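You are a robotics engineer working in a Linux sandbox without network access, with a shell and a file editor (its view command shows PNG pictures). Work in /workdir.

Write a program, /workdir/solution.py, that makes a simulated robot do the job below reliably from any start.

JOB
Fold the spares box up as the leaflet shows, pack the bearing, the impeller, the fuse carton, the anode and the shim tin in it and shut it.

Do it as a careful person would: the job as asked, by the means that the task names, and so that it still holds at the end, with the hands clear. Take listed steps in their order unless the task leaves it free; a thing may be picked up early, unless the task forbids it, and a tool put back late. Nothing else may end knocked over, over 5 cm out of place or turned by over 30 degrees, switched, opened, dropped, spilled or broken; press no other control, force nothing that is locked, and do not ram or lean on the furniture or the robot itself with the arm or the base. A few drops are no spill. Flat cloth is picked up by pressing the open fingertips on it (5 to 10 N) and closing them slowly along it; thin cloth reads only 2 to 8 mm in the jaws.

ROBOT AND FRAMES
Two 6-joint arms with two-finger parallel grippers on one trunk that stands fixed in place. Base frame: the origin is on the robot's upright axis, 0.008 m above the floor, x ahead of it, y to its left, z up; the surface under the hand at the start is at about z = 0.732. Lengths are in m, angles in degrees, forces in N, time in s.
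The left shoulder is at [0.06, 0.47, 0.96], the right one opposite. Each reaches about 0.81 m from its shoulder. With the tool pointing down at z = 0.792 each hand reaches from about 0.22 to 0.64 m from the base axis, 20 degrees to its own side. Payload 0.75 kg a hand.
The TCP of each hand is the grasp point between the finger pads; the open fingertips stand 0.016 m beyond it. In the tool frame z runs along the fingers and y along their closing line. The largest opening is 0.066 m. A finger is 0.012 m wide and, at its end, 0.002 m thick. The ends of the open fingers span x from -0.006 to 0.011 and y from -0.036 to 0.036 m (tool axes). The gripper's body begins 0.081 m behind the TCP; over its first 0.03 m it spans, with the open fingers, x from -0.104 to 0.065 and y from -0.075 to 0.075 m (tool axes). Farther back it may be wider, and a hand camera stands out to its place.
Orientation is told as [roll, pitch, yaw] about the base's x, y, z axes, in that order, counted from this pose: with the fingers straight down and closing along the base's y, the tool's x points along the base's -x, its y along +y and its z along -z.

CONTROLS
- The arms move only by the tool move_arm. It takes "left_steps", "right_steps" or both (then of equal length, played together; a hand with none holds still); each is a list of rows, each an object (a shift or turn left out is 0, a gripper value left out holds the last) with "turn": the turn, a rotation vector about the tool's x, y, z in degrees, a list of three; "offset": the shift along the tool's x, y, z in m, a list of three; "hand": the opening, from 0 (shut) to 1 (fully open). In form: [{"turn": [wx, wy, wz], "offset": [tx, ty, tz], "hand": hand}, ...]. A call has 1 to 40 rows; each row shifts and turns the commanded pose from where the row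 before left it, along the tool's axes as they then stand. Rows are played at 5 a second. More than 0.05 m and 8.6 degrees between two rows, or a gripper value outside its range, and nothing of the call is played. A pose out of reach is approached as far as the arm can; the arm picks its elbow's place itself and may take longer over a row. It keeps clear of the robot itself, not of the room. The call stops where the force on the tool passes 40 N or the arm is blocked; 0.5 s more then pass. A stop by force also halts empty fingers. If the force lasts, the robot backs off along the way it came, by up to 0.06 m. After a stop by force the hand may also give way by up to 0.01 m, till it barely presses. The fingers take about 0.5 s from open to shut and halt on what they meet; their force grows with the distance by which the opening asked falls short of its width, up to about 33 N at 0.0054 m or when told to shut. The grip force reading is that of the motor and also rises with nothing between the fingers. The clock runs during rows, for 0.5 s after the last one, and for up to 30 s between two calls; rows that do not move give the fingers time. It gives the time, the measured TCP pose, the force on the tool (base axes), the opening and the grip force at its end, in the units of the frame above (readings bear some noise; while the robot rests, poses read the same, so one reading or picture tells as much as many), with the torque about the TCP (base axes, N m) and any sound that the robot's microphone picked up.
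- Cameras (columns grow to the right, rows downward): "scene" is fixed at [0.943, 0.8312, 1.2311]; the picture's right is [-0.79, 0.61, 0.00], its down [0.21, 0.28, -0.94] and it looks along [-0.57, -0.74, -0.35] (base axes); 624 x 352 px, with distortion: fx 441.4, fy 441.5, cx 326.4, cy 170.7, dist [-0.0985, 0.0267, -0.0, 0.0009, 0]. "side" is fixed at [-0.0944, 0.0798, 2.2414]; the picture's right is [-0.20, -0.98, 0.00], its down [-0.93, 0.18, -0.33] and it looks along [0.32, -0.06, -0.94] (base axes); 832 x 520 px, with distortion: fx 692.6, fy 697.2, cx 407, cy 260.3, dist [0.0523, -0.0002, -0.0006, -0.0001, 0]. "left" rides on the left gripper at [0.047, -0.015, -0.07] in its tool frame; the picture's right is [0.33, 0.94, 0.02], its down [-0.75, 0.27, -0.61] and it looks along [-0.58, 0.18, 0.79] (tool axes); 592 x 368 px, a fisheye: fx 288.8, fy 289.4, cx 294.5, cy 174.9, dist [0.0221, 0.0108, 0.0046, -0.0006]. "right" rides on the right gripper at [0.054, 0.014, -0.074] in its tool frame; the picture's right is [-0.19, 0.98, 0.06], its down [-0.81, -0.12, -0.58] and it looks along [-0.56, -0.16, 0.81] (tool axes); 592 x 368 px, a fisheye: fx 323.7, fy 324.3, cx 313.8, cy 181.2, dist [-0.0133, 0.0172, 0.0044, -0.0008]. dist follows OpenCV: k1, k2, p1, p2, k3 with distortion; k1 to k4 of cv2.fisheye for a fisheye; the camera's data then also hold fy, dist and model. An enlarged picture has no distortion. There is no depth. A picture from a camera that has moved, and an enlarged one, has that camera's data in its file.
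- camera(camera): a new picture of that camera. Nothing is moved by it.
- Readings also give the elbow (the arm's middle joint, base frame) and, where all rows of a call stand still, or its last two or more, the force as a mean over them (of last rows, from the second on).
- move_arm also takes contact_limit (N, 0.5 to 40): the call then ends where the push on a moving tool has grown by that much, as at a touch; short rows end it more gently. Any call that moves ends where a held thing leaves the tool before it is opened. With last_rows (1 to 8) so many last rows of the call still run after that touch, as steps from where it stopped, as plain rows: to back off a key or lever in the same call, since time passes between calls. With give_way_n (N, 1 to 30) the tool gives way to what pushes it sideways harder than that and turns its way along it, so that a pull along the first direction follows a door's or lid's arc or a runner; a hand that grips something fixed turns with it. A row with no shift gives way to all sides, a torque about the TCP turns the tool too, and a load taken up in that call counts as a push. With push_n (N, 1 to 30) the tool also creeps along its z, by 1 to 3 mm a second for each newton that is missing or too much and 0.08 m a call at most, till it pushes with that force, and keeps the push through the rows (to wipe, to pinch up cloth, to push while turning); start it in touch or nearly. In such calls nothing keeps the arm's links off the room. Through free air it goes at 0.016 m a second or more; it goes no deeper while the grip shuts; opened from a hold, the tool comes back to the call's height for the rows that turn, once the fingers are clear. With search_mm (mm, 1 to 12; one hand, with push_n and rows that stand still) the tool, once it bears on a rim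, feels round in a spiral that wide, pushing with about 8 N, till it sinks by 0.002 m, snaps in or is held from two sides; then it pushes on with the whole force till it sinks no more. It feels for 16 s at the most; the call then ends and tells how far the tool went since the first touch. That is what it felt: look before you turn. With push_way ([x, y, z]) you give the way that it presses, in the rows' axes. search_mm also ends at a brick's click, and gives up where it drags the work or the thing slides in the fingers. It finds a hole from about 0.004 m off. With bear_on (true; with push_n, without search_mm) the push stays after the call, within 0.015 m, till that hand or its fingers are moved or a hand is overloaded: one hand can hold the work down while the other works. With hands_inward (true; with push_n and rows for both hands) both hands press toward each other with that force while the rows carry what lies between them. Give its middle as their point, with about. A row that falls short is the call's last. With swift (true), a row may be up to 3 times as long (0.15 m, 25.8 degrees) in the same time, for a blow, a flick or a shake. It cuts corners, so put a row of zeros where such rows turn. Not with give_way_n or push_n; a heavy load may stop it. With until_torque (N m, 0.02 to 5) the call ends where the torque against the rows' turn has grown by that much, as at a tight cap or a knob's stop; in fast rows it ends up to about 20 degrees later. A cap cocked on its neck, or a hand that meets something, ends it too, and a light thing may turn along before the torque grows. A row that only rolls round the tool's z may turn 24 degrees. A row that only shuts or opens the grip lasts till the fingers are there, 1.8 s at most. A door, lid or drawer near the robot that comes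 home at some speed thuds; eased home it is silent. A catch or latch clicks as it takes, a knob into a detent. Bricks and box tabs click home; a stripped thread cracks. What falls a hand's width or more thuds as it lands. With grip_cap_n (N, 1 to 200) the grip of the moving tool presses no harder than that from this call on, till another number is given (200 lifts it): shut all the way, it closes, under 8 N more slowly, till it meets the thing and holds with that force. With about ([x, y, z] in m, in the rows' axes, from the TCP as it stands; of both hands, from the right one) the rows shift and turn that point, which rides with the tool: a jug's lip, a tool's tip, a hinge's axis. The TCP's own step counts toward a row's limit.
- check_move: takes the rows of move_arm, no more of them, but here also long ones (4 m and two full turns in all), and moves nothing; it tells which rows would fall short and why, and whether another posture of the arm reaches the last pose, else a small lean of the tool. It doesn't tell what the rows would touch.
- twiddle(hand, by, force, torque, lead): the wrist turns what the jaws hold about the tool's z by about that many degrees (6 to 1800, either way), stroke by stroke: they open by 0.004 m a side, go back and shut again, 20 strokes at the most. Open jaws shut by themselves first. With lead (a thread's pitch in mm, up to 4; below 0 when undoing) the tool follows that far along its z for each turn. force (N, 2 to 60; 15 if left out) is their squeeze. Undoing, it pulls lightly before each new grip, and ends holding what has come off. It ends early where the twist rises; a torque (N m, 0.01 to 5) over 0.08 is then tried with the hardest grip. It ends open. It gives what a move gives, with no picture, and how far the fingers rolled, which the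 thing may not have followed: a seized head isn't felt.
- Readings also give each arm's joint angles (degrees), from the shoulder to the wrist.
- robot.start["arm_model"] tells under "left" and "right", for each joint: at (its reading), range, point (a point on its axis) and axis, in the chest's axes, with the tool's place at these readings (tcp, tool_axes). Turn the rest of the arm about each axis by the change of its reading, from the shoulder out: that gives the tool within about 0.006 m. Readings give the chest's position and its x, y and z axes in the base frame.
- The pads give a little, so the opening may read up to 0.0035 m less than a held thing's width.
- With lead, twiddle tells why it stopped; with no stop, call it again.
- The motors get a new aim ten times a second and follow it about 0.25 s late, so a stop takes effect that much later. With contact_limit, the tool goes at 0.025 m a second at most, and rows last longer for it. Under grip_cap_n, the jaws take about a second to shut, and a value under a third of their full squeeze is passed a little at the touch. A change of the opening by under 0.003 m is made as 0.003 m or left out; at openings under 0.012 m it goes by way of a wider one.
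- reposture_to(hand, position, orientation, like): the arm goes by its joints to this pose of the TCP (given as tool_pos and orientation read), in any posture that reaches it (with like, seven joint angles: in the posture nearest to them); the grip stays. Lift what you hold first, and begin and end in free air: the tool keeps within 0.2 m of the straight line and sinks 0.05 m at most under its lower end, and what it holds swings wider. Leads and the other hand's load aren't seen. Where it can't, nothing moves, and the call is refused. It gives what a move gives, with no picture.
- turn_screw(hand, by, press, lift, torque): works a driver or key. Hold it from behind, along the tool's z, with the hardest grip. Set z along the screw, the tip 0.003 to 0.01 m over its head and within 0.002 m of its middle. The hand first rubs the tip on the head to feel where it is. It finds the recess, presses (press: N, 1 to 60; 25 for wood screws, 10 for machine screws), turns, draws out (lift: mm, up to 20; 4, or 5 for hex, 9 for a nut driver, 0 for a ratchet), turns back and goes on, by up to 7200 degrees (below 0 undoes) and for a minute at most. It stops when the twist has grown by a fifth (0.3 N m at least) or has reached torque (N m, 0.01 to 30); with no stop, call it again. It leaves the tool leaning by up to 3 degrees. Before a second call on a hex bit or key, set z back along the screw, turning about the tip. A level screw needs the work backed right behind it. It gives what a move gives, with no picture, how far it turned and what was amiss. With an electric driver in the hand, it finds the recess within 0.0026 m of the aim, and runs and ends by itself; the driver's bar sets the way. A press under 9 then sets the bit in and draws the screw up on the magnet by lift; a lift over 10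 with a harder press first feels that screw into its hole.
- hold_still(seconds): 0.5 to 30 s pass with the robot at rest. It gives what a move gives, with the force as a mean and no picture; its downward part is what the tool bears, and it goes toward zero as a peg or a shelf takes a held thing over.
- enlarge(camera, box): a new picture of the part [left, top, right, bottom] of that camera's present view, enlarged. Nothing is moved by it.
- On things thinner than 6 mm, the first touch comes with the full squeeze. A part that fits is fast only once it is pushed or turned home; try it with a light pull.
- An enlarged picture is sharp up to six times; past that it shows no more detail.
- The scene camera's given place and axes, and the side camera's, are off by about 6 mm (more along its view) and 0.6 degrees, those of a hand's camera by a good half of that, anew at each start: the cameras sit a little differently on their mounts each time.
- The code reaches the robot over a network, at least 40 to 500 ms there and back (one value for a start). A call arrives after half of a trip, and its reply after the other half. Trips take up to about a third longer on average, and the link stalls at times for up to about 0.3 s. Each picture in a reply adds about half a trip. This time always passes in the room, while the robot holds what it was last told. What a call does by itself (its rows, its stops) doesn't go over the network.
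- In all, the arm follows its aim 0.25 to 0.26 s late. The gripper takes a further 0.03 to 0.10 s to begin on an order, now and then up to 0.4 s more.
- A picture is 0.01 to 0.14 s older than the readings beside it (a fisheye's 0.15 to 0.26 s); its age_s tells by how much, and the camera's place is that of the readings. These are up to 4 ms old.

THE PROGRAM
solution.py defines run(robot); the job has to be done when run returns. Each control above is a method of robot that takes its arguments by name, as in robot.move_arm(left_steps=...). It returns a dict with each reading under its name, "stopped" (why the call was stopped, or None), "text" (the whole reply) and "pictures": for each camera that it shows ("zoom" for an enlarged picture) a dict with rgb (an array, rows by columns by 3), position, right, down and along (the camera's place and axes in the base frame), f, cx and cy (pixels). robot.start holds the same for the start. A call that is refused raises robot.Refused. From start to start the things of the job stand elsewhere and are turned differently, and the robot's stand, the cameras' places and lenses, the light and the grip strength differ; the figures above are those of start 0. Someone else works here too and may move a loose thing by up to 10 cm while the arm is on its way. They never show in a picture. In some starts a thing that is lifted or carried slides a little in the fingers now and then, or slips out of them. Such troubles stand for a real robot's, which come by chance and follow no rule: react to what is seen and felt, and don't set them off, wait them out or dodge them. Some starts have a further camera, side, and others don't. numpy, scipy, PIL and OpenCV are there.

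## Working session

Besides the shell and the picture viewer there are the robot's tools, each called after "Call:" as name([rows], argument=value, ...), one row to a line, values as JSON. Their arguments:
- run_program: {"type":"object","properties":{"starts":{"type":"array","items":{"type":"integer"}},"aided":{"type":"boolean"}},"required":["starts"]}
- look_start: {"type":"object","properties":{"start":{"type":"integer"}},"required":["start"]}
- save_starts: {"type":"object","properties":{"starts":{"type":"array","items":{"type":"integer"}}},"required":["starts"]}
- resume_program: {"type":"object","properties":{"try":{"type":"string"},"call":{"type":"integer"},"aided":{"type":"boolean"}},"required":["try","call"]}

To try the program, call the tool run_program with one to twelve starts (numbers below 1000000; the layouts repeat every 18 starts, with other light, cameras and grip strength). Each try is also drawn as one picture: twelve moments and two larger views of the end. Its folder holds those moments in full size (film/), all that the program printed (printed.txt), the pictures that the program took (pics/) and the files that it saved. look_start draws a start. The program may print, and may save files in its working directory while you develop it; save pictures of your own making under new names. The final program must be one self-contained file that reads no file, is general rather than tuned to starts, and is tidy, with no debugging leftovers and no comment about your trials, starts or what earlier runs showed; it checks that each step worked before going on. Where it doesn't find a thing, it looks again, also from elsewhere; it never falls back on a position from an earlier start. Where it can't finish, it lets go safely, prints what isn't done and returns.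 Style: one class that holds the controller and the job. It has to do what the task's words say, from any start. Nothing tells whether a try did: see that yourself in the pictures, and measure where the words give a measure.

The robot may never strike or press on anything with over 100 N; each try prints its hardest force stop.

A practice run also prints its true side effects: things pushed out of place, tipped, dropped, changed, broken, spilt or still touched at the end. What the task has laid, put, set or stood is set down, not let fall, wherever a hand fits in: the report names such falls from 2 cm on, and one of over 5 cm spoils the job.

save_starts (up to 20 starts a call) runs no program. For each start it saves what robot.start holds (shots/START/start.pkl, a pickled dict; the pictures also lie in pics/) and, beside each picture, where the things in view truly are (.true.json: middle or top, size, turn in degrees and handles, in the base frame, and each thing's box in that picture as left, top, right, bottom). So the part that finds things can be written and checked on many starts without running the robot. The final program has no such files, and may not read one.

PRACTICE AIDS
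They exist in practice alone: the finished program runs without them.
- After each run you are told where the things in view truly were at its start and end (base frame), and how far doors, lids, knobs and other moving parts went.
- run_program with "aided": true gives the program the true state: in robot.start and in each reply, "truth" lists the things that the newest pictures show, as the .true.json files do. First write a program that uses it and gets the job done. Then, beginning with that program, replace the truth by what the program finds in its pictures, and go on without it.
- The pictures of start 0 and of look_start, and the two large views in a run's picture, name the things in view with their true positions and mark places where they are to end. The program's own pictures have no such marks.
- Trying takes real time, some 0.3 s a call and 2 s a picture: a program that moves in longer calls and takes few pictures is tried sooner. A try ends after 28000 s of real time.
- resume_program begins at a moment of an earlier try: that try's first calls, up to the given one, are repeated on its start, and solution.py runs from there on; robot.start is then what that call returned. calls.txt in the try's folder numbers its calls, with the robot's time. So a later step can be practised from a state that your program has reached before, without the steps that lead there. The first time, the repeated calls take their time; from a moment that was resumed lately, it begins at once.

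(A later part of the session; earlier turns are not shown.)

Call:
run_program(starts=[18,21,22,26,10,11,12,13,33], aided=true)

```text
start 18: the program ran to its end; ended at 1174 s after 408 calls; force stops 1, the hardest at 40 N; side effects: none; picture: runs/070_start18/film.png
truly, at the start (base frame, m): spares box middle [0.324, -0.24, 0.744], turned 0.0 degrees; bearing middle [0.648, 0.09, 0.753], turned 98.0 degrees; spares box inside top [0.324, -0.239, 0.746], turned 0.0 degrees; impeller middle [0.565, -0.542, 0.753], turned -150.0 degrees; fuse carton middle [0.34, -0.56, 0.753], turned -85.0 degrees; anode middle [0.478, -0.434, 0.752], turned 122.0 degrees; shim tin middle [0.453, 0.301, 0.753], turned -106.0 degrees; spares box lid middle [0.322, -0.033, 0.744], turned to 0.0 degrees (shut 90.0, open 0.0); spares box left lid wing middle [0.212, -0.031, 0.744], turned to 0.0 degrees (shut 90.0, open 0.0); spares box lid flap middle [0.322, 0.063, 0.744], turned to 0.0 degrees (shut 90.0, open 0.0); spares box back wall middle [0.323, -0.134, 0.744], turned to -0.0 degrees (shut 90.0, open 0.0); spares box left back ear middle [0.202, -0.136, 0.744], turned to 0.0 degrees (shut 90.0, open 0.0); spares box right lid wing middle [0.433, -0.029, 0.744], turned to 0.0 degrees (shut 90.0, open 0.0); spares box right back ear middle [0.444, -0.134, 0.744], turned to 0.0 degrees (shut 90.0, open 0.0); spares box wall top middle [0.325, -0.375, 0.744], turned to -0.0 degrees (shut 90.0, open 0.0); spares box front wall middle [0.325, -0.347, 0.744], turned to -0.0 degrees (shut 90.0, open 0.0)
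truly, at the end (base frame, m): spares box middle [0.404, 0.001, 0.745], turned 0.0 degrees; bearing middle [0.648, 0.09, 0.753], turned 98.0 degrees; spares box inside top [0.404, 0.003, 0.746], turned 0.0 degrees; impeller middle [0.565, -0.542, 0.753], turned -150.0 degrees; fuse carton middle [0.34, -0.56, 0.753], turned -85.0 degrees; anode middle [0.478, -0.434, 0.752], turned 122.0 degrees; shim tin middle [0.457, 0.347, 0.753], turned -82.0 degrees; spares box front wall middle [0.404, -0.097, 0.763], turned to 48.3 degrees (shut 90.0, open 0.0); spares box wall top middle [0.404, -0.114, 0.785], turned to 24.5 degrees (shut 90.0, open 0.0); spares box inner wall middle [0.404, -0.119, 0.811], turned to 7.8 degrees (shut 90.0, open 0.0); spares box right front ear middle [0.479, -0.071, 0.775], turned to 101.4 degrees (shut 90.0, open 0.0); spares box left front ear middle [0.331, -0.078, 0.775], turned to 87.9 degrees (shut 90.0, open 0.0); spares box right side middle [0.507, 0.001, 0.768], turned to 75.7 degrees (shut 90.0, open 0.0); spares box left side middle [0.303, 0.001, 0.769], turned to 77.8 degrees (shut 90.0, open 0.0); spares box back wall middle [0.404, 0.108, 0.745], turned to 0.1 degrees (shut 90.0, open 0.0); spares box right back ear middle [0.507, 0.107, 0.768], turned to -1.2 degrees (shut 90.0, open 0.0)
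truly, parts that move: spares box lid turns from 90 (shut) to 0 (open) degrees: 0 at the start, -0.1 to 0.1 on the way, -0 at the end; spares box left lid wing turns from 90 (shut) to 0 (open) degrees: 0 at the start, 0 to 0.2 on the way, 0.2 at the end; spares box lid flap turns from 90 (shut) to 0 (open) degrees: 0 at the start, 0 to 0 on the way, 0 at the end; spares box back wall turns from 90 (shut) to 0 (open) degrees: -0 at the start, -0.1 to 0.9 on the way, 0.1 at the end; spares box left back ear turns from 90 (shut) to 0 (open) degrees: 0 at the start, -24.8 to 0.6 on the way, -8.6 at the end; spares box right lid wing turns from 90 (shut) to 0 (open) degrees: 0 at the start, 0 to 0.1 on the way, 0.1 at the end; spares box right back ear turns from 90 (shut) to 0 (open) degrees: 0 at the start, -7.2 to 0 on the way, -1.2 at the end; spares box wall top turns from 90 (shut) to 0 (open) degrees: -0 at the start, -0 to 82 on the way, 24.5 at the end
1 stopped in row 1 (right hand): the force on t
6 the box's outline does not match
6 the front wall is not in the jaws
6 the front wall is not in the jaws
6 the front wall is not in the jaws
gave up

start 21: the program ran to its end; ended at 1733 s after 623 calls; force stops 0; side effects: none; picture: runs/070_start21/film.png
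truly, at the start (base frame, m): spares box middle [0.3, -0.286, 0.743], turned -10.0 degrees; bearing middle [0.553, -0.059, 0.752], turned 79.0 degrees; spares box inside top [0.3, -0.285, 0.744], turned -10.0 degrees; impeller middle [0.22, -0.577, 0.752], turned -119.0 degrees; fuse carton middle [0.367, -0.547, 0.751], turned -8.0 degrees; anode middle [0.488, 0.125, 0.751], turned -170.0 degrees; shim tin middle [0.291, -0.638, 0.751], turned 142.0 degrees; spares box lid flap middle [0.35, 0.013, 0.743], turned to 0.0 degrees (shut 90.0, open 0.0); spares box left lid wing middle [0.225, -0.061, 0.743], turned to 0.0 degrees (shut 90.0, open 0.0); spares box lid middle [0.334, -0.082, 0.743], turned to 0.0 degrees (shut 90.0, open 0.0); spares box back wall middle [0.317, -0.182, 0.743], turned to -0.0 degrees (shut 90.0, open 0.0); spares box right lid wing middle [0.444, -0.097, 0.743], turned to 0.0 degrees (shut 90.0, open 0.0); spares box left back ear middle [0.198, -0.162, 0.743], turned to 0.0 degrees (shut 90.0, open 0.0); spares box front wall middle [0.282, -0.391, 0.743], turned to -0.0 degrees (shut 90.0, open 0.0); spares box wall top middle [0.278, -0.419, 0.743], turned to -0.0 degrees (shut 90.0, open 0.0); spares box inner wall middle [0.273, -0.446, 0.743], turned to -0.0 degrees (shut 90.0, open 0.0)
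truly, at the end (base frame, m): spares box middle [0.374, -0.021, 0.743], turned -4.0 degrees; bearing middle [0.327, 0.018, 0.755], turned -48.0 degrees; spares box inside top [0.374, -0.019, 0.744], turned -4.0 degrees; impeller middle [0.321, -0.048, 0.755], turned -50.0 degrees; fuse carton middle [0.372, -0.021, 0.754], turned 176.0 degrees; anode middle [0.424, 0.008, 0.754], turned 56.0 degrees; shim tin middle [0.418, -0.056, 0.754], turned 51.0 degrees; leaflet middle [0.546, -0.378, 0.874], turned -98.0 degrees; spares box wall top middle [0.369, -0.099, 0.792], turned to 84.1 degrees (shut 90.0, open 0.0); spares box front wall middle [0.368, -0.103, 0.767], turned to 89.4 degrees (shut 90.0, open 0.0); spares box inner wall middle [0.369, -0.096, 0.768], turned to 95.1 degrees (shut 90.0, open 0.0); spares box lid flap middle [0.369, -0.091, 0.769], turned to 87.2 degrees (shut 90.0, open 0.0); spares box right front ear middle [0.436, -0.104, 0.768], turned to 89.6 degrees (shut 90.0, open 0.0); spares box left back ear middle [0.311, 0.059, 0.767], turned to 96.2 degrees (shut 90.0, open 0.0); spares box back wall middle [0.38, 0.061, 0.767], turned to 88.2 degrees (shut 90.0, open 0.0)
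truly, parts that move: spares box lid flap turns from 90 (shut) to 0 (open) degrees: 0 at the start, -12.5 to 96.6 on the way, 87.2 at the end; spares box left lid wing turns from 90 (shut) to 0 (open) degrees: 0 at the start, -2.2 to 172 on the way, 93.2 at the end; spares box lid turns from 90 (shut) to 0 (open) degrees: 0 at the start, -4.2 to 92.6 on the way, 92.6 at the end; spares box back wall turns from 90 (shut) to 0 (open) degrees: -0 at the start, -0.7 to 90.9 on the way, 88.2 at the end; spares box right lid wing turns from 90 (shut) to 0 (open) degrees: 0 at the start, 0 to 172 on the way, 95.9 at the end; spares box left back ear turns from 90 (shut) to 0 (open) degrees: 0 at the start, -27.9 to 172 on the way, 96.2 at the end; spares box front wall turns from 90 (shut) to 0 (open) degrees: -0 at the start, -0.1 to 91.3 on the way, 89.4 at the end; spares box wall top turns from 90 (shut) to 0 (open) degrees: -0 at the start, -0 to 97.6 on the way, 84.1 at the end
DONE

start 22: the program ran to its end; ended at 1697 s after 617 calls; force stops 0; side effects: none; picture: runs/070_start22/film.png
truly, at the start (base frame, m): spares box middle [0.326, -0.084, 0.745], turned 3.0 degrees; bearing middle [0.323, -0.407, 0.753], turned 136.0 degrees; spares box inside top [0.326, -0.083, 0.746], turned 3.0 degrees; impeller middle [0.401, -0.387, 0.754], turned 66.0 degrees; fuse carton middle [0.491, -0.451, 0.753], turned -120.0 degrees; anode middle [0.455, 0.272, 0.753], turned -22.0 degrees; shim tin middle [0.552, 0.155, 0.753], turned -145.0 degrees; spares box back wall middle [0.321, 0.022, 0.745], turned to -0.0 degrees (shut 90.0, open 0.0); spares box lid middle [0.317, 0.123, 0.745], turned to 0.0 degrees (shut 90.0, open 0.0);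 spares box inner wall middle [0.333, -0.246, 0.745], turned to -0.0 degrees (shut 90.0, open 0.0); spares box right back ear middle [0.442, 0.026, 0.745], turned to 0.0 degrees (shut 90.0, open 0.0); spares box right lid wing middle [0.427, 0.131, 0.745], turned to 0.0 degrees (shut 90.0, open 0.0); spares box wall top middle [0.331, -0.219, 0.745], turned to -0.0 degrees (shut 90.0, open 0.0); spares box left back ear middle [0.2, 0.016, 0.745], turned to 0.0 degrees (shut 90.0, open 0.0); spares box left lid wing middle [0.206, 0.121, 0.745], turned to 0.0 degrees (shut 90.0, open 0.0); spares box front wall middle [0.33, -0.191, 0.745], turned to -0.0 degrees (shut 90.0, open 0.0)
truly, at the end (base frame, m): spares box middle [0.376, -0.086, 0.745], turned 2.0 degrees; bearing middle [0.326, -0.119, 0.756], turned 153.0 degrees; spares box inside top [0.376, -0.084, 0.746], turned 2.0 degrees; impeller middle [0.326, -0.054, 0.757], turned -14.0 degrees; fuse carton middle [0.373, -0.085, 0.756], turned 2.0 degrees; anode middle [0.425, -0.057, 0.756], turned 107.0 degrees; shim tin middle [0.43, -0.117, 0.756], turned -114.0 degrees; spares box wall top middle [0.379, -0.164, 0.794], turned to 86.5 degrees (shut 90.0, open 0.0); spares box front wall middle [0.379, -0.167, 0.769], turned to 89.4 degrees (shut 90.0, open 0.0); spares box inner wall middle [0.379, -0.16, 0.77], turned to 92.7 degrees (shut 90.0, open 0.0); spares box lid flap middle [0.379, -0.156, 0.772], turned to 87.0 degrees (shut 90.0, open 0.0); spares box right front ear middle [0.446, -0.161, 0.769], turned to 89.6 degrees (shut 90.0, open 0.0); spares box left lid wing middle [0.285, -0.085, 0.774], turned to 94.2 degrees (shut 90.0, open 0.0); spares box left side middle [0.28, -0.089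, 0.769], turned to 90.8 degrees (shut 90.0, open 0.0); spares box lid middle [0.376, -0.079, 0.793], turned to 92.8 degrees (shut 90.0, open 0.0); leaflet middle [0.586, -0.143, 0.876], turned -93.0 degrees
truly, parts that move: spares box back wall turns from 90 (shut) to 0 (open) degrees: -0 at the start, -0.3 to 90.7 on the way, 87.8 at the end; spares box lid turns from 90 (shut) to 0 (open) degrees: 0 at the start, -2.3 to 92.8 on the way, 92.8 at the end; spares box inner wall turns from 90 (shut) to 0 (open) degrees: -0 at the start, -0 to 110 on the way, 92.7 at the end; spares box right back ear turns from 90 (shut) to 0 (open) degrees: 0 at the start, -2 to 172 on the way, 93.1 at the end; spares box right lid wing turns from 90 (shut) to 0 (open) degrees: 0 at the start, 0 to 172 on the way, 94.3 at the end; spares box wall top turns from 90 (shut) to 0 (open) degrees: -0 at the start, -0 to 97.3 on the way, 86.5 at the end; spares box left back ear turns from 90 (shut) to 0 (open) degrees: 0 at the start, -19.9 to 172 on the way, 93.6 at the end; spares box left lid wing turns from 90 (shut) to 0 (open) degrees: 0 at the start, 0 to 172 on the way, 94.2 at the end
DONE

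start 26: the program ran to its end; ended at 1964 s after 653 calls; force stops 0; side effects: none; picture: runs/070_start26/film.png
truly, at the start (base frame, m): spares box middle [0.253, -0.146, 0.737], turned -4.0 degrees; bearing middle [0.284, -0.447, 0.745], turned 117.0 degrees; spares box inside top [0.253, -0.144, 0.738], turned -4.0 degrees; impeller middle [0.387, 0.228, 0.746], turned 144.0 degrees; fuse carton middle [0.586, 0.069, 0.745], turned 133.0 degrees; anode middle [0.372, -0.484, 0.745], turned 162.0 degrees; shim tin middle [0.352, -0.605, 0.745], turned -105.0 degrees; spares box back wall middle [0.261, -0.04, 0.737], turned to -0.0 degrees (shut 90.0, open 0.0); spares box lid middle [0.268, 0.061, 0.737], turned to 0.0 degrees (shut 90.0, open 0.0); spares box right back ear middle [0.381, -0.049, 0.737], turned to 0.0 degrees (shut 90.0, open 0.0); spares box right lid wing middle [0.379, 0.056, 0.737], turned to 0.0 degrees (shut 90.0, open 0.0); spares box left back ear middle [0.14, -0.032, 0.737], turned to 0.0 degrees (shut 90.0, open 0.0); spares box right side middle [0.374, -0.154, 0.737], turned to 0.0 degrees (shut 90.0, open 0.0); spares box left lid wing middle [0.158, 0.072, 0.737], turned to 0.0 degrees (shut 90.0, open 0.0); spares box lid flap middle [0.275, 0.157, 0.737], turned to 0.0 degrees (shut 90.0, open 0.0); spares box left side middle [0.132, -0.137, 0.737], turned to 0.0 degrees (shut 90.0, open 0.0)
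truly, at the end (base frame, m): spares box middle [0.344, -0.003, 0.737], turned -4.0 degrees; bearing middle [0.289, -0.033, 0.748], turned 146.0 degrees; spares box inside top [0.344, -0.001, 0.738], turned -4.0 degrees; impeller middle [0.298, 0.036, 0.749], turned -146.0 degrees; fuse carton middle [0.349, -0.002, 0.748], turned 26.0 degrees; anode middle [0.392, -0.041, 0.748], turned -50.0 degrees; shim tin middle [0.397, 0.031, 0.748], turned 74.0 degrees; leaflet middle [0.54, -0.246, 0.868], turned -101.0 degrees; spares box wall top middle [0.338, -0.081, 0.786], turned to 79.2 degrees (shut 90.0, open 0.0); spares box front wall middle [0.338, -0.084, 0.761], turned to 89.5 degrees (shut 90.0, open 0.0); spares box inner wall middle [0.338, -0.077, 0.763], turned to 99.8 degrees (shut 90.0, open 0.0); spares box left back ear middle [0.282, 0.081, 0.761], turned to 89.5 degrees (shut 90.0, open 0.0); spares box back wall middle [0.351, 0.08, 0.761], turned to 87.5 degrees (shut 90.0, open 0.0); spares box left front ear middle [0.271, -0.076, 0.761], turned to 89.6 degrees (shut 90.0, open 0.0); spares box lid flap middle [0.339, -0.073, 0.763], turned to 86.2 degrees (shut 90.0, open 0.0); spares box right front ear middle [0.405, -0.086, 0.761], turned to 89.6 degrees (shut 90.0, open 0.0)
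truly, parts that move: spares box back wall turns from 90 (shut) to 0 (open) degrees: -0 at the start, -0.5 to 90.7 on the way, 87.5 at the end; spares box lid turns from 90 (shut) to 0 (open) degrees: 0 at the start, -1.8 to 93.5 on the way, 93.5 at the end; spares box right back ear turns from 90 (shut) to 0 (open) degrees: 0 at the start, -17.7 to 172 on the way, 89.4 at the end; spares box right lid wing turns from 90 (shut) to 0 (open) degrees: 0 at the start, 0 to 172 on the way, 93.7 at the end; spares box left back ear turns from 90 (shut) to 0 (open) degrees: 0 at the start, -28.5 to 172 on the way, 89.5 at the end; spares box right side turns from 90 (shut) to 0 (open) degrees: 0 at the start, 0 to 142.7 on the way, 90 at the end; spares box left lid wing turns from 90 (shut) to 0 (open) degrees: 0 at the start, -0.1 to 172 on the way, 93.4 at the end; spares box lid flap turns from 90 (shut) to 0 (open) degrees: 0 at the start, -12.7 to 96.5 on the way, 86.2 at the end
16 stopped in row 4 (left hand): the held thing 
DONE

start 10: the program ran to its end; ended at 1734 s after 620 calls; force stops 0; side effects: none; picture: runs/070_start10/film.png
truly, at the start (base frame, m): spares box middle [0.302, -0.155, 0.732], turned 4.0 degrees; bearing middle [0.495, -0.4, 0.741], turned 20.0 degrees; spares box inside top [0.302, -0.153, 0.734], turned 4.0 degrees; impeller middle [0.422, 0.303, 0.741], turned -161.0 degrees; fuse carton middle [0.36, -0.386, 0.741], turned -127.0 degrees; anode middle [0.257, -0.447, 0.74], turned -30.0 degrees; shim tin middle [0.408, 0.204, 0.741], turned 11.0 degrees; spares box inner wall middle [0.314, -0.316, 0.732], turned to -0.0 degrees (shut 90.0, open 0.0); spares box wall top middle [0.312, -0.288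, 0.732], turned to -0.0 degrees (shut 90.0, open 0.0); spares box front wall middle [0.31, -0.261, 0.732], turned to -0.0 degrees (shut 90.0, open 0.0); spares box right front ear middle [0.43, -0.253, 0.732], turned to -0.0 degrees (shut 90.0, open 0.0); spares box left front ear middle [0.189, -0.271, 0.732], turned to -0.0 degrees (shut 90.0, open 0.0); spares box lid middle [0.286, 0.052, 0.732], turned to 0.0 degrees (shut 90.0, open 0.0); spares box back wall middle [0.294, -0.049, 0.732], turned to -0.0 degrees (shut 90.0, open 0.0); spares box right side middle [0.423, -0.145, 0.732], turned to 0.0 degrees (shut 90.0, open 0.0); spares box right lid wing middle [0.396, 0.064, 0.732], turned to 0.0 degrees (shut 90.0, open 0.0)
truly, at the end (base frame, m): spares box middle [0.344, -0.114, 0.732], turned -3.0 degrees; bearing middle [0.285, -0.149, 0.744], turned 47.0 degrees; spares box inside top [0.344, -0.113, 0.734], turned -3.0 degrees; impeller middle [0.3, -0.079, 0.744], turned -81.0 degrees; fuse carton middle [0.333, -0.117, 0.744], turned 174.0 degrees; anode middle [0.394, -0.151, 0.743], turned 132.0 degrees; shim tin middle [0.395, -0.087, 0.744], turned 103.0 degrees; spares box wall top middle [0.34, -0.193, 0.782], turned to 86.9 degrees (shut 90.0, open 0.0); spares box front wall middle [0.34, -0.196, 0.757], turned to 89.4 degrees (shut 90.0, open 0.0); spares box left front ear middle [0.272, -0.189, 0.757], turned to 89.6 degrees (shut 90.0, open 0.0); spares box inner wall middle [0.34, -0.189, 0.758], turned to 92.2 degrees (shut 90.0, open 0.0); spares box lid flap middle [0.34, -0.185, 0.759], turned to 86.9 degrees (shut 90.0, open 0.0); spares box right front ear middle [0.407, -0.196, 0.757], turned to 89.6 degrees (shut 90.0,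 open 0.0); spares box lid middle [0.344, -0.107, 0.78], turned to 92.9 degrees (shut 90.0, open 0.0); spares box left lid wing middle [0.253, -0.106, 0.762], turned to 93.9 degrees (shut 90.0, open 0.0); spares box left side middle [0.247, -0.109, 0.757], turned to 89.3 degrees (shut 90.0, open 0.0)
truly, parts that move: spares box inner wall turns from 90 (shut) to 0 (open) degrees: -0 at the start, -0.8 to 111.4 on the way, 92.2 at the end; spares box wall top turns from 90 (shut) to 0 (open) degrees: -0 at the start, -0 to 97.6 on the way, 86.9 at the end; spares box front wall turns from 90 (shut) to 0 (open) degrees: -0 at the start, -0.1 to 91.3 on the way, 89.4 at the end; spares box right front ear turns from 90 (shut) to 0 (open) degrees: -0 at the start, -17 to 172 on the way, 89.6 at the end; spares box left front ear turns from 90 (shut) to 0 (open) degrees: -0 at the start, -28.5 to 172 on the way, 89.6 at the end; spares box lid turns from 90 (shut) to 0 (open) degrees: 0 at the start, -2.5 to 92.9 on the way, 92.9 at the end; spares box back wall turns from 90 (shut) to 0 (open) degrees: -0 at the start, -0.5 to 90.7 on the way, 87.9 at the end; spares box right side turns from 90 (shut) to 0 (open) degrees: 0 at the start, 0 to 142.5 on the way, 90.7 at the end
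DONE

start 11: the program ran to its end; ended at 1927 s after 686 calls; force stops 0; side effects: none; picture: runs/070_start11/film.png
truly, at the start (base frame, m): spares box middle [0.341, -0.138, 0.744], turned 10.0 degrees; bearing middle [0.654, -0.41, 0.753], turned 45.0 degrees; spares box inside top [0.341, -0.137, 0.746], turned 10.0 degrees; impeller middle [0.564, 0.27, 0.753], turned 116.0 degrees; fuse carton middle [0.423, -0.412, 0.753], turned 103.0 degrees; anode middle [0.417, 0.25, 0.752], turned -15.0 degrees; shim tin middle [0.582, -0.545, 0.753], turned 35.0 degrees; spares box lid middle [0.304, 0.066, 0.744], turned to 0.0 degrees (shut 90.0, open 0.0); spares box right lid wing middle [0.413, 0.089, 0.744], turned to 0.0 degrees (shut 90.0, open 0.0); spares box back wall middle [0.322, -0.034, 0.744], turned to -0.0 degrees (shut 90.0, open 0.0); spares box right back ear middle [0.442, -0.013, 0.744], turned to 0.0 degrees (shut 90.0, open 0.0); spares box lid flap middle [0.287, 0.161, 0.744], turned to 0.0 degrees (shut 90.0, open 0.0); spares box left lid wing middle [0.195, 0.049, 0.744], turned to 0.0 degrees (shut 90.0, open 0.0); spares box inner wall middle [0.37, -0.297, 0.744], turned to -0.0 degrees (shut 90.0, open 0.0); spares box wall top middle [0.365, -0.27, 0.744], turned to -0.0 degrees (shut 90.0, open 0.0); spares box front wall middle [0.36, -0.243, 0.744], turned to -0.0 degrees (shut 90.0, open 0.0)
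truly, at the end (base frame, m): spares box middle [0.371, -0.103, 0.744], turned 4.0 degrees; bearing middle [0.322, -0.137, 0.756], turned -133.0 degrees; spares box inside top [0.37, -0.102, 0.746], turned 4.0 degrees; impeller middle [0.323, -0.07, 0.756], turned 49.0 degrees; fuse carton middle [0.367, -0.103, 0.756], turned 4.0 degrees; anode middle [0.417, -0.074, 0.755], turned 108.0 degrees; shim tin middle [0.42, -0.134, 0.756], turned 106.0 degrees; spares box wall top middle [0.376, -0.182, 0.793], turned to 86.3 degrees (shut 90.0, open 0.0); spares box left front ear middle [0.309, -0.186, 0.769], turned to 89.6 degrees (shut 90.0, open 0.0); spares box front wall middle [0.376, -0.185, 0.769], turned to 89.4 degrees (shut 90.0, open 0.0); spares box inner wall middle [0.376, -0.178, 0.769], turned to 92.9 degrees (shut 90.0, open 0.0); spares box lid flap middle [0.375, -0.174, 0.77], turned to 87.3 degrees (shut 90.0, open 0.0); spares box right front ear middle [0.443, -0.177, 0.768], turned to 89.6 degrees (shut 90.0, open 0.0); spares box left lid wing middle [0.282, -0.106, 0.773], turned to 101.2 degrees (shut 90.0, open 0.0); spares box left side middle [0.274, -0.11, 0.769], turned to 89.5 degrees (shut 90.0, open 0.0); spares box lid middle [0.37, -0.097, 0.792], turned to 92.6 degrees (shut 90.0, open 0.0)
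truly, parts that move: spares box lid turns from 90 (shut) to 0 (open) degrees: 0 at the start, -1.7 to 92.6 on the way, 92.6 at the end; spares box right lid wing turns from 90 (shut) to 0 (open) degrees: 0 at the start, 0 to 172 on the way, 97.7 at the end; spares box back wall turns from 90 (shut) to 0 (open) degrees: -0 at the start, -0.2 to 91 on the way, 88.5 at the end; spares box right back ear turns from 90 (shut) to 0 (open) degrees: 0 at the start, -13.8 to 172 on the way, 98.3 at the end; spares box lid flap turns from 90 (shut) to 0 (open) degrees: 0 at the start, -20.9 to 97.1 on the way, 87.3 at the end; spares box left lid wing turns from 90 (shut) to 0 (open) degrees: 0 at the start, 0 to 172 on the way, 101.2 at the end; spares box inner wall turns from 90 (shut) to 0 (open) degrees: -0 at the start, -1.1 to 110.4 on the way, 92.9 at the end; spares box wall top turns from 90 (shut) to 0 (open) degrees: -0 at the start, -0 to 97.2 on the way, 86.3 at the end
DONE

start 12: the program ran to its end; ended at 1653 s after 624 calls; force stops 0; side effects: none; picture: runs/070_start12/film.png
truly, at the start (base frame, m): spares box middle [0.375, -0.067, 0.737], turned 35.0 degrees; bearing middle [0.269, 0.279, 0.746], turned 174.0 degrees; spares box inside top [0.374, -0.065, 0.739], turned 35.0 degrees; impeller middle [0.691, -0.23, 0.746], turned -138.0 degrees; fuse carton middle [0.577, -0.217, 0.746], turned 177.0 degrees; anode middle [0.439, 0.371, 0.745], turned -158.0 degrees; shim tin middle [0.531, -0.34, 0.746], turned -15.0 degrees; spares box right lid wing middle [0.344, 0.169, 0.737], turned to 0.0 degrees (shut 90.0, open 0.0); spares box right back ear middle [0.413, 0.089, 0.737], turned to 0.0 degrees (shut 90.0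, open 0.0); spares box lid middle [0.255, 0.103, 0.737], turned to 0.0 degrees (shut 90.0, open 0.0); spares box back wall middle [0.314, 0.02, 0.737], turned to -0.0 degrees (shut 90.0, open 0.0); spares box lid flap middle [0.2, 0.182, 0.737], turned to 0.0 degrees (shut 90.0, open 0.0); spares box right side middle [0.474, 0.003, 0.737], turned to 0.0 degrees (shut 90.0, open 0.0); spares box left front ear middle [0.337, -0.224, 0.737], turned to -0.0 degrees (shut 90.0, open 0.0); spares box left lid wing middle [0.163, 0.042, 0.737], turned to 0.0 degrees (shut 90.0, open 0.0); spares box front wall middle [0.436, -0.154, 0.737], turned to -0.0 degrees (shut 90.0, open 0.0)
truly, at the end (base frame, m): spares box middle [0.397, -0.086, 0.737], turned 4.0 degrees; bearing middle [0.347, -0.052, 0.749], turned -88.0 degrees; spares box inside top [0.397, -0.084, 0.739], turned 4.0 degrees; impeller middle [0.348, -0.117, 0.749], turned 97.0 degrees; fuse carton middle [0.396, -0.082, 0.749], turned 4.0 degrees; anode middle [0.447, -0.055, 0.748], turned 94.0 degrees; shim tin middle [0.446, -0.104, 0.758], turned -55.0 degrees; spares box wall top middle [0.402, -0.164, 0.787], turned to 82.3 degrees (shut 90.0, open 0.0); spares box left front ear middle [0.335, -0.169, 0.762], turned to 89.6 degrees (shut 90.0, open 0.0); spares box front wall middle [0.402, -0.168, 0.762], turned to 89.5 degrees (shut 90.0, open 0.0); spares box inner wall middle [0.402, -0.161, 0.763], turned to 96.8 degrees (shut 90.0, open 0.0); spares box lid flap middle [0.402, -0.156, 0.764], turned to 86.3 degrees (shut 90.0, open 0.0); spares box right front ear middle [0.469, -0.16, 0.762], turned to 89.6 degrees (shut 90.0, open 0.0); spares box left side middle [0.3, -0.093, 0.762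], turned to 89.4 degrees (shut 90.0, open 0.0); spares box left lid wing middle [0.305, -0.088, 0.766], turned to 92.6 degrees (shut 90.0, open 0.0); spares box lid middle [0.396, -0.079, 0.785], turned to 93.5 degrees (shut 90.0, open 0.0)
truly, parts that move: spares box right lid wing turns from 90 (shut) to 0 (open) degrees: 0 at the start, -2.8 to 172 on the way, 92.1 at the end; spares box right back ear turns from 90 (shut) to 0 (open) degrees: 0 at the start, -13.2 to 172 on the way, 89.6 at the end; spares box lid turns from 90 (shut) to 0 (open) degrees: 0 at the start, -2.2 to 93.5 on the way, 93.5 at the end; spares box back wall turns from 90 (shut) to 0 (open) degrees: -0 at the start, -0.2 to 90.7 on the way, 87.5 at the end; spares box lid flap turns from 90 (shut) to 0 (open) degrees: 0 at the start, -21.5 to 97.2 on the way, 86.3 at the end; spares box right side turns from 90 (shut) to 0 (open) degrees: 0 at the start, 0 to 140.9 on the way, 90.3 at the end; spares box left front ear turns from 90 (shut) to 0 (open) degrees: -0 at the start, -27.5 to 172 on the way, 89.6 at the end; spares box left lid wing turns from 90 (shut) to 0 (open) degrees: 0 at the start, -1 to 172 on the way, 92.6 at the end
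0 the blank is not to be seen
0 the blank is not to be seen
DONE

start 13: the program ran to its end; ended at 1856 s after 696 calls; force stops 0; side effects: none; picture: runs/070_start13/film.png
truly, at the start (base frame, m): spares box middle [0.337, -0.239, 0.74], turned -4.0 degrees; bearing middle [0.487, -0.49, 0.748], turned -27.0 degrees; spares box inside top [0.337, -0.237, 0.741], turned -4.0 degrees; impeller middle [0.608, 0.17, 0.749], turned -86.0 degrees; fuse carton middle [0.359, -0.588, 0.748], turned -35.0 degrees; anode middle [0.65, -0.524, 0.748], turned -44.0 degrees; shim tin middle [0.502, 0.162, 0.748], turned 143.0 degrees; spares box lid middle [0.351, -0.032, 0.74], turned to 0.0 degrees (shut 90.0, open 0.0); spares box lid flap middle [0.357, 0.064, 0.74], turned to 0.0 degrees (shut 90.0, open 0.0); spares box right lid wing middle [0.461, -0.036, 0.74], turned to 0.0 degrees (shut 90.0, open 0.0); spares box left lid wing middle [0.24, -0.022, 0.74], turned to 0.0 degrees (shut 90.0, open 0.0); spares box back wall middle [0.344, -0.133, 0.74], turned to -0.0 degrees (shut 90.0, open 0.0); spares box inner wall middle [0.326, -0.4, 0.74], turned to -0.0 degrees (shut 90.0, open 0.0); spares box wall top middle [0.328, -0.373, 0.74], turned to -0.0 degrees (shut 90.0, open 0.0); spares box right front ear middle [0.451, -0.354, 0.74], turned to -0.0 degrees (shut 90.0, open 0.0); spares box front wall middle [0.33, -0.345, 0.74], turned to -0.0 degrees (shut 90.0, open 0.0)
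truly, at the end (base frame, m): spares box middle [0.362, -0.1, 0.74], turned 11.0 degrees; bearing middle [0.313, -0.148, 0.751], turned -98.0 degrees; spares box inside top [0.362, -0.098, 0.741], turned 11.0 degrees; impeller middle [0.312, -0.073, 0.752], turned -124.0 degrees; fuse carton middle [0.355, -0.106, 0.751], turned -172.0 degrees; anode middle [0.419, -0.126, 0.751], turned -34.0 degrees; shim tin middle [0.406, -0.061, 0.751], turned -136.0 degrees; spares box wall top middle [0.377, -0.177, 0.789], turned to 84.5 degrees (shut 90.0, open 0.0); spares box left front ear middle [0.31, -0.189, 0.764], turned to 89.6 degrees (shut 90.0, open 0.0); spares box front wall middle [0.377, -0.18, 0.764], turned to 89.4 degrees (shut 90.0, open 0.0); spares box inner wall middle [0.376, -0.173, 0.765], turned to 94.6 degrees (shut 90.0, open 0.0); spares box lid flap middle [0.375, -0.169, 0.767], turned to 87.0 degrees (shut 90.0, open 0.0); spares box right front ear middle [0.443, -0.164, 0.764], turned to 89.6 degrees (shut 90.0, open 0.0); spares box left side middle [0.267, -0.118, 0.764], turned to 89.3 degrees (shut 90.0, open 0.0); spares box left lid wing middle [0.272, -0.113, 0.769], turned to 92.2 degrees (shut 90.0, open 0.0); spares box lid middle [0.361, -0.093, 0.788], turned to 92.7 degrees (shut 90.0, open 0.0)
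truly, parts that move: spares box lid turns from 90 (shut) to 0 (open) degrees: 0 at the start, -1.6 to 92.7 on the way, 92.7 at the end; spares box lid flap turns from 90 (shut) to 0 (open) degrees: 0 at the start, -15.1 to 96.9 on the way, 87 at the end; spares box right lid wing turns from 90 (shut) to 0 (open) degrees: 0 at the start, 0 to 172 on the way, 92.2 at the end; spares box left lid wing turns from 90 (shut) to 0 (open) degrees: 0 at the start, 0 to 172 on the way, 92.2 at the end; spares box back wall turns from 90 (shut) to 0 (open) degrees: -0 at the start, -0.3 to 90.7 on the way, 87.8 at the end; spares box inner wall turns from 90 (shut) to 0 (open) degrees: -0 at the start, -1.4 to 109.9 on the way, 94.6 at the end; spares box wall top turns from 90 (shut) to 0 (open) degrees: -0 at the start, -0 to 97.6 on the way, 84.5 at the end; spares box right front ear turns from 90 (shut) to 0 (open) degrees: -0 at the start, -12.4 to 172 on the way, 89.6 at the end
DONE

start 33: the program ran to its end; ended at 1725 s after 612 calls; force stops 0; side effects: none; picture: runs/070_start33/film.png
truly, at the start (base frame, m): spares box middle [0.429, -0.098, 0.738], turned 5.0 degrees; bearing middle [0.593, 0.248, 0.747], turned -52.0 degrees; spares box inside top [0.429, -0.096, 0.74], turned 5.0 degrees; impeller middle [0.462, -0.418, 0.747], turned -2.0 degrees; fuse carton middle [0.596, -0.444, 0.747], turned 59.0 degrees; anode middle [0.416, 0.316, 0.746], turned -91.0 degrees; shim tin middle [0.77, -0.365, 0.747], turned 4.0 degrees; spares box left lid wing middle [0.3, 0.102, 0.738], turned to 0.0 degrees (shut 90.0, open 0.0); spares box left back ear middle [0.299, -0.003, 0.738], turned to 0.0 degrees (shut 90.0, open 0.0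); spares box lid middle [0.411, 0.109, 0.738], turned to 0.0 degrees (shut 90.0, open 0.0); spares box back wall middle [0.42, 0.008, 0.738], turned to -0.0 degrees (shut 90.0, open 0.0); spares box lid flap middle [0.402, 0.205, 0.738], turned to 0.0 degrees (shut 90.0, open 0.0); spares box left front ear middle [0.318, -0.216, 0.738], turned to -0.0 degrees (shut 90.0, open 0.0); spares box left side middle [0.308, -0.109, 0.738], turned to 0.0 degrees (shut 90.0, open 0.0); spares box front wall middle [0.439, -0.204, 0.738], turned to -0.0 degrees (shut 90.0, open 0.0); spares box wall top middle [0.441, -0.232, 0.738], turned to -0.0 degrees (shut 90.0, open 0.0)
truly, at the end (base frame, m): spares box middle [0.396, -0.098, 0.738], turned 2.0 degrees; bearing middle [0.343, -0.059, 0.75], turned -119.0 degrees; spares box inside top [0.396, -0.097, 0.74], turned 2.0 degrees; fuse carton middle [0.398, -0.098, 0.75], turned 2.0 degrees; anode middle [0.447, -0.065, 0.749], turned 107.0 degrees; shim tin middle [0.454, -0.131, 0.75], turned -82.0 degrees; spares box wall top middle [0.399, -0.177, 0.788], turned to 85.8 degrees (shut 90.0, open 0.0); spares box left front ear middle [0.332, -0.179, 0.763], turned to 89.6 degrees (shut 90.0, open 0.0); spares box front wall middle [0.399, -0.18, 0.763], turned to 89.4 degrees (shut 90.0, open 0.0); spares box inner wall middle [0.399, -0.173, 0.764], turned to 93.3 degrees (shut 90.0, open 0.0); spares box lid flap middle [0.399, -0.169, 0.766], turned to 86.7 degrees (shut 90.0, open 0.0); spares box right front ear middle [0.466, -0.174, 0.763], turned to 89.6 degrees (shut 90.0, open 0.0); spares box left side middle [0.3, -0.102, 0.763], turned to 89.3 degrees (shut 90.0, open 0.0); spares box left lid wing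 middle [0.305, -0.098, 0.768], turned to 91.0 degrees (shut 90.0, open 0.0); spares box lid middle [0.396, -0.091, 0.787], turned to 93.0 degrees (shut 90.0, open 0.0); spares box right lid wing middle [0.487, -0.091, 0.768], turned to 92.8 degrees (shut 90.0, open 0.0)
truly, parts that move: spares box left lid wing turns from 90 (shut) to 0 (open) degrees: 0 at the start, -5 to 172 on the way, 91 at the end; spares box left back ear turns from 90 (shut) to 0 (open) degrees: 0 at the start, -43.4 to 172 on the way, 89.6 at the end; spares box lid turns from 90 (shut) to 0 (open) degrees: 0 at the start, -2.2 to 93 on the way, 93 at the end; spares box back wall turns from 90 (shut) to 0 (open) degrees: -0 at the start, -0 to 90.7 on the way, 87.5 at the end; spares box lid flap turns from 90 (shut) to 0 (open) degrees: 0 at the start, -19.2 to 94.8 on the way, 86.7 at the end; spares box left front ear turns from 90 (shut) to 0 (open) degrees: -0 at the start, -43.4 to 172 on the way, 89.6 at the end; spares box left side turns from 90 (shut) to 0 (open) degrees: 0 at the start, 0 to 151 on the way, 89.3 at the end; spares box front wall turns from 90 (shut) to 0 (open) degrees: -0 at the start, -0.2 to 91.4 on the way, 89.4 at the end
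19 the flap has not gone in
DONE
```

```bash
cd /workdir; grep -n "MARK" runs/070_start18/log.txt; dev/lg 70 18 0 999 | awk '/MARK s5/,0' | head -90
```

```text
47:MARK s0 66 t=191 real=223
171:MARK s1 193 t=500 real=508
215:MARK s2 241 t=616 real=611
230:MARK s3 257 t=663 real=661
243:MARK s4 271 t=714 real=718
297:MARK s5 326 t=840 real=822
369:MARK end 408 t=1174 real=1224
MARK s5 326 t=840 real=822
329 l make_room/carry [-97 45 30] w66 N0 P2
330 l take_sheet/grip [-95 45 30] w2 N33 P0 ns89 @3,8,-1,2
331 l make_room/carry [-114 8 30] w2 N33 P4 @-8,-7,-1,14
332 l carry/grip [-98 47 25] w50 N0 P-1 ns79 @2,9,-1,1
339 LOOK q0.95 1s [0 1 0] fw40/41 wt16/17 iw6/1 fs77/75 ns81/79
340 l roll_front_wall/travel [107 45 90] w66 N0 P-4 @3,7,-1,1
341 l roll_front_wall [98 45 29] w66 N0 P-1
342 l take_sheet/grip [97 44 28] w2 N33 P-1 fs89 @2,5,-2,1
343 l roll_front_wall/press [97 44 28] w2 N33 P11
345 r roll_front_wall [-88 -85 62] w66 N0 P2 iw3 wt23 fw91
346 r roll_front_wall [-88 -52 47] w66 N0 P4 nfe110 ns83 iw12 wt66 ffe114
347 r roll_front_wall [-76 -42 35] w49 N9 P7 nfe106 ns92 iw15 wt82 ffe106
348 r roll_front_wall [-56 -71 15] w39 N2 P1 nfe101 fw79 wt44 iw9 ns79 ffe102 @10,6,-2,3
349 r roll_front_wall/latch_tabs [-54 -76 12] w32 N0 P2 fw85 wt38 iw6 @10,8,-1,2
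350 r roll_front_wall/latch_tabs [-54 -78 13] w10 N34 P3 nfe92 fw91 wt9 iw11 @10,11,-1,1
351 r roll_front_wall/latch_tabs [-53 -78 13] w5 N33 P4 nfe90 wt2 iw4
352 r latch_tabs/grip [-53 -79 13] w5 N34 P6 @10,9,-2,2
353 r latch_tabs/grip [-53 -79 13] w6 N7 P8 fw88 wt6
354 r roll_front_wall/latch_tabs [-52 -81 12] w7 N6 P10 fw85 wt16 iw7
355 r latch_tabs/grip [-51 -82 11] w31 N0 P12 fw70 wt19
356 r latch_tabs/grip [-50 -82 13] w8 N4 P14 fw84 wt8 iw4
357 r roll_front_wall [-54 -77 18] w66 N0 P-1 fw52 wt19 iw7
358 l let_go/grip [95 47 14] w26 N0 P-11 fs80 @8,8,-2,2
359 l let_go/rise [99 42 78] w26 N0 P1 fs76 @3,7,-1,1
360 r let_go/rise [-55 -79 72] w66 N0 P-1 @3,13,-0,1 tilt1
361 r view/travel [60 5 174] w66 N0 P3 wt25 @20,67,-1,-1
366 LOOK q0.43 17s [0 -9 0] fw90/52 wt88/25 iw91/8 fs89/76 ffe90/101 ns89/78
370 LOOK q0.40 34s [0 -45 0] fw90/52 wt88/25 iw91/8 fs89/76 ffe90/101 ns89/78
FAIL 6 the box's outline does not match
379 LOOK q0.75 29s [0 -1 0] fw53/52 wt99/25 iw89/8 fs76/76 ffe90/101 ns80/78
380 l park/travel [-104 407 264] w66 N0 P-6 @2,8,-1,1
382 r carry/take_wall [0 -79 22] w29 N0 P1 fw49
383 r take_wall/grip [0 -79 21] w0 N25 P1
FAIL 6 the front wall is not in the jaws
385 r let_go/grip [-1 -80 19] w24 N0 P-1
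392 LOOK q0.62 43s [0 -1 0] fw47/49 wt73/24 iw103/8 fs77/76 ffe90/101 ns78/78
394 r carry/take_wall [0 -79 23] w30 N0 P3
395 r take_wall/grip [-2 -81 19] w0 N26 P-1
FAIL 6 the front wall is not in the jaws
397 r let_go/grip [-2 -81 19] w24 N0 P-1
404 LOOK q0.67 39s [0 1 0] fw46/48 wt53/24 iw128/8 fs77/76 ffe90/101 ns79/78
405 r take_wall/travel [-1 -79 74] w30 N0 P-0 @2,6,-1,1
406 r carry/take_wall [0 -78 22] w30 N0 P-1
407 r take_wall/grip [1 -78 21] w0 N25 P-2
FAIL 6 the front wall is not in the jaws
MARK end 408 t=1174 real=1224
```

```bash
cd /workdir && for k in 26 12 21 10; do echo == $k; dev/lg 70 $k 0 999 | awk '/MARK s5/,0' | grep -E " wt[0-9]|click|MARK s[67]" | cut -c1-110; done
```

```text
== 26
305 LOOK q0.96 1s [-1 1 0] fw38/40 wt18/12 iw5/8 fs80/79 ns81/80
312 r roll_front_wall [-86 -84 65] w66 N0 P4 iw10 wt16 fw91
313 r roll_front_wall [-85 -51 51] w66 N0 P6 iw22 wt53 ffe111
314 r roll_front_wall [-74 -42 38] w45 N4 P6 ns92 iw24 wt72 ffe102
315 r roll_front_wall [-53 -67 23] w39 N2 P5 nfe92 iw35 wt92 ns90 ffe91 @3,-4,-1,0
316 r roll_front_wall/latch_tabs [-52 -73 18] w30 N4 P10 iw52 wt98 (lost)
319 r roll_front_wall/latch_tabs [-51 -74 22] w21 N26 P14 iw74 wt87 @5,-1,-0,0 tilt1
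320 r roll_front_wall/latch_tabs [-49 -79 22] w8 N31 P14 nfe90 wt68 iw112 ns88 ffe90
323 r roll_front_wall/latch_tabs [-49 -80 20] w9 N6 P18 wt80 iw100 heard: click, click
MARK s6 336 t=992 real=973
MARK s7 349 t=1027 real=996
396 l raise_back_wall [3 264 107] w2 N33 P5 fl6 wt78 iw102 l11 @3,-7,12,0 tilt6
== 12
274 r roll_front_wall [-88 -85 65] w66 N0 P-23 wt19 fw90
275 r roll_front_wall [-88 -54 47] w66 N0 P4 nfe112 ns82 iw12 wt66 fw91 ffe112
276 r roll_front_wall [-76 -45 35] w50 N9 P8 nfe103 ns92 iw14 wt86 ffe103 @-1,-7,-3,-1
277 r roll_front_wall [-53 -67 20] w39 N1 P5 nfe90 iw35 wt97 fw88 ns90 ffe90 @1,-9,-3,-0
280 r roll_front_wall/latch_tabs [-51 -71 20] w30 N2 P12 nfe92 iw56 wt93 @3,-8,-2,-0 (lost)
283 r roll_front_wall/latch_tabs [-47 -75 21] w21 N30 P12 wt85 iw77 ffe93 @5,-8,-3,-0
284 r roll_front_wall/latch_tabs [-47 -79 22] w8 N32 P17 nfe90 wt68 iw112 ns88 ffe90
287 r roll_front_wall/latch_tabs [-46 -79 19] w9 N6 P18 iw100 wt80 heard: click, click
MARK s6 301 t=759 real=745
306 r hold/press [-1 -78 50] w65 N0 P27 wt85 iw94
307 r seat_tabs/rise [2 -78 90] w66 N0 P-1 wt86 iw93
MARK s7 314 t=794 real=767
377 l raise_back_wall [1 265 104] w2 N33 P2 fl6 wt83 iw97 l10 @-3,-13,12,-1 tilt7
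== 21
287 r roll_front_wall [-88 -85 65] w66 N0 P4 wt20 fw89
288 r roll_front_wall [-88 -49 49] w66 N0 P2 nfe112 ns81 iw14 wt63 ffe110 fw91
289 r roll_front_wall [-79 -39 36] w46 N4 P5 nfe106 ns92 iw16 wt81 ffe105
290 r roll_front_wall [-55 -67 20] w37 N4 P4 nfe92 iw38 wt95 ns90 ffe90 @0,-1,-0,1 (lost)
293 r roll_front_wall/latch_tabs [-53 -68 24] w31 N5 P14 iw48 wt98 @2,3,-0,-0
294 r roll_front_wall/latch_tabs [-51 -70 24] w20 N33 P12 nfe92 wt93 iw65 fw91 ffe92 @4,5,-0,-0
295 r roll_front_wall/latch_tabs [-51 -76 25] w8 N33 P17 nfe90 wt67 iw113 ffe90
297 r latch_tabs/grip [-51 -76 25] w9 N9 P19 wt68 iw112
298 r roll_front_wall/latch_tabs [-50 -77 21] w9 N6 P15 wt80 iw100 heard: click, click
MARK s6 312 t=831 real=838
317 r hold/press [-2 -78 49] w65 N0 P29 wt86 iw93
318 r seat_tabs/rise [1 -82 91] w66 N0 P8 wt88 iw92 @-0,-1,-0,-0
MARK s7 325 t=863 real=860
== 10
282 LOOK q0.87 7s [0 0 0] fw40/40 wt21/18 iw-3/3 fs78/78 ns76/76
289 r roll_front_wall [-87 -89 65] w66 N0 P-24 wt22 fw86
290 r roll_front_wall [-87 -50 47] w66 N0 P2 nfe111 ns82 iw13 wt66 fw91 ffe110
291 r roll_front_wall [-76 -44 33] w43 N7 P5 nfe100 ns92 iw16 wt87 ffe101 @5,-2,-1,-0
292 r roll_front_wall [-51 -69 20] w39 N6 P4 nfe91 iw40 wt92 fw88 ffe90 @7,-5,-1,2
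293 r roll_front_wall/latch_tabs [-52 -75 14] w30 N4 P2 iw57 fw90 wt98 (lost)
296 r roll_front_wall/latch_tabs [-50 -78 15] w21 N24 P4 iw86 wt79 ffe92 @7,-3,-1,1
297 r roll_front_wall/latch_tabs [-48 -81 17] w8 N31 P12 nfe90 iw111 wt69 ffe90 @10,-3,-0,1
300 r roll_front_wall/latch_tabs [-47 -81 14] w9 N6 P13 iw100 wt80 heard: click, click
MARK s6 314 t=890 real=870
317 r hold/press [-1 -79 48] w65 N0 P21 wt84 iw95
318 r hold/press [-1 -79 48] w65 N0 P28 wt90 iw89
MARK s7 325 t=917 real=890
```

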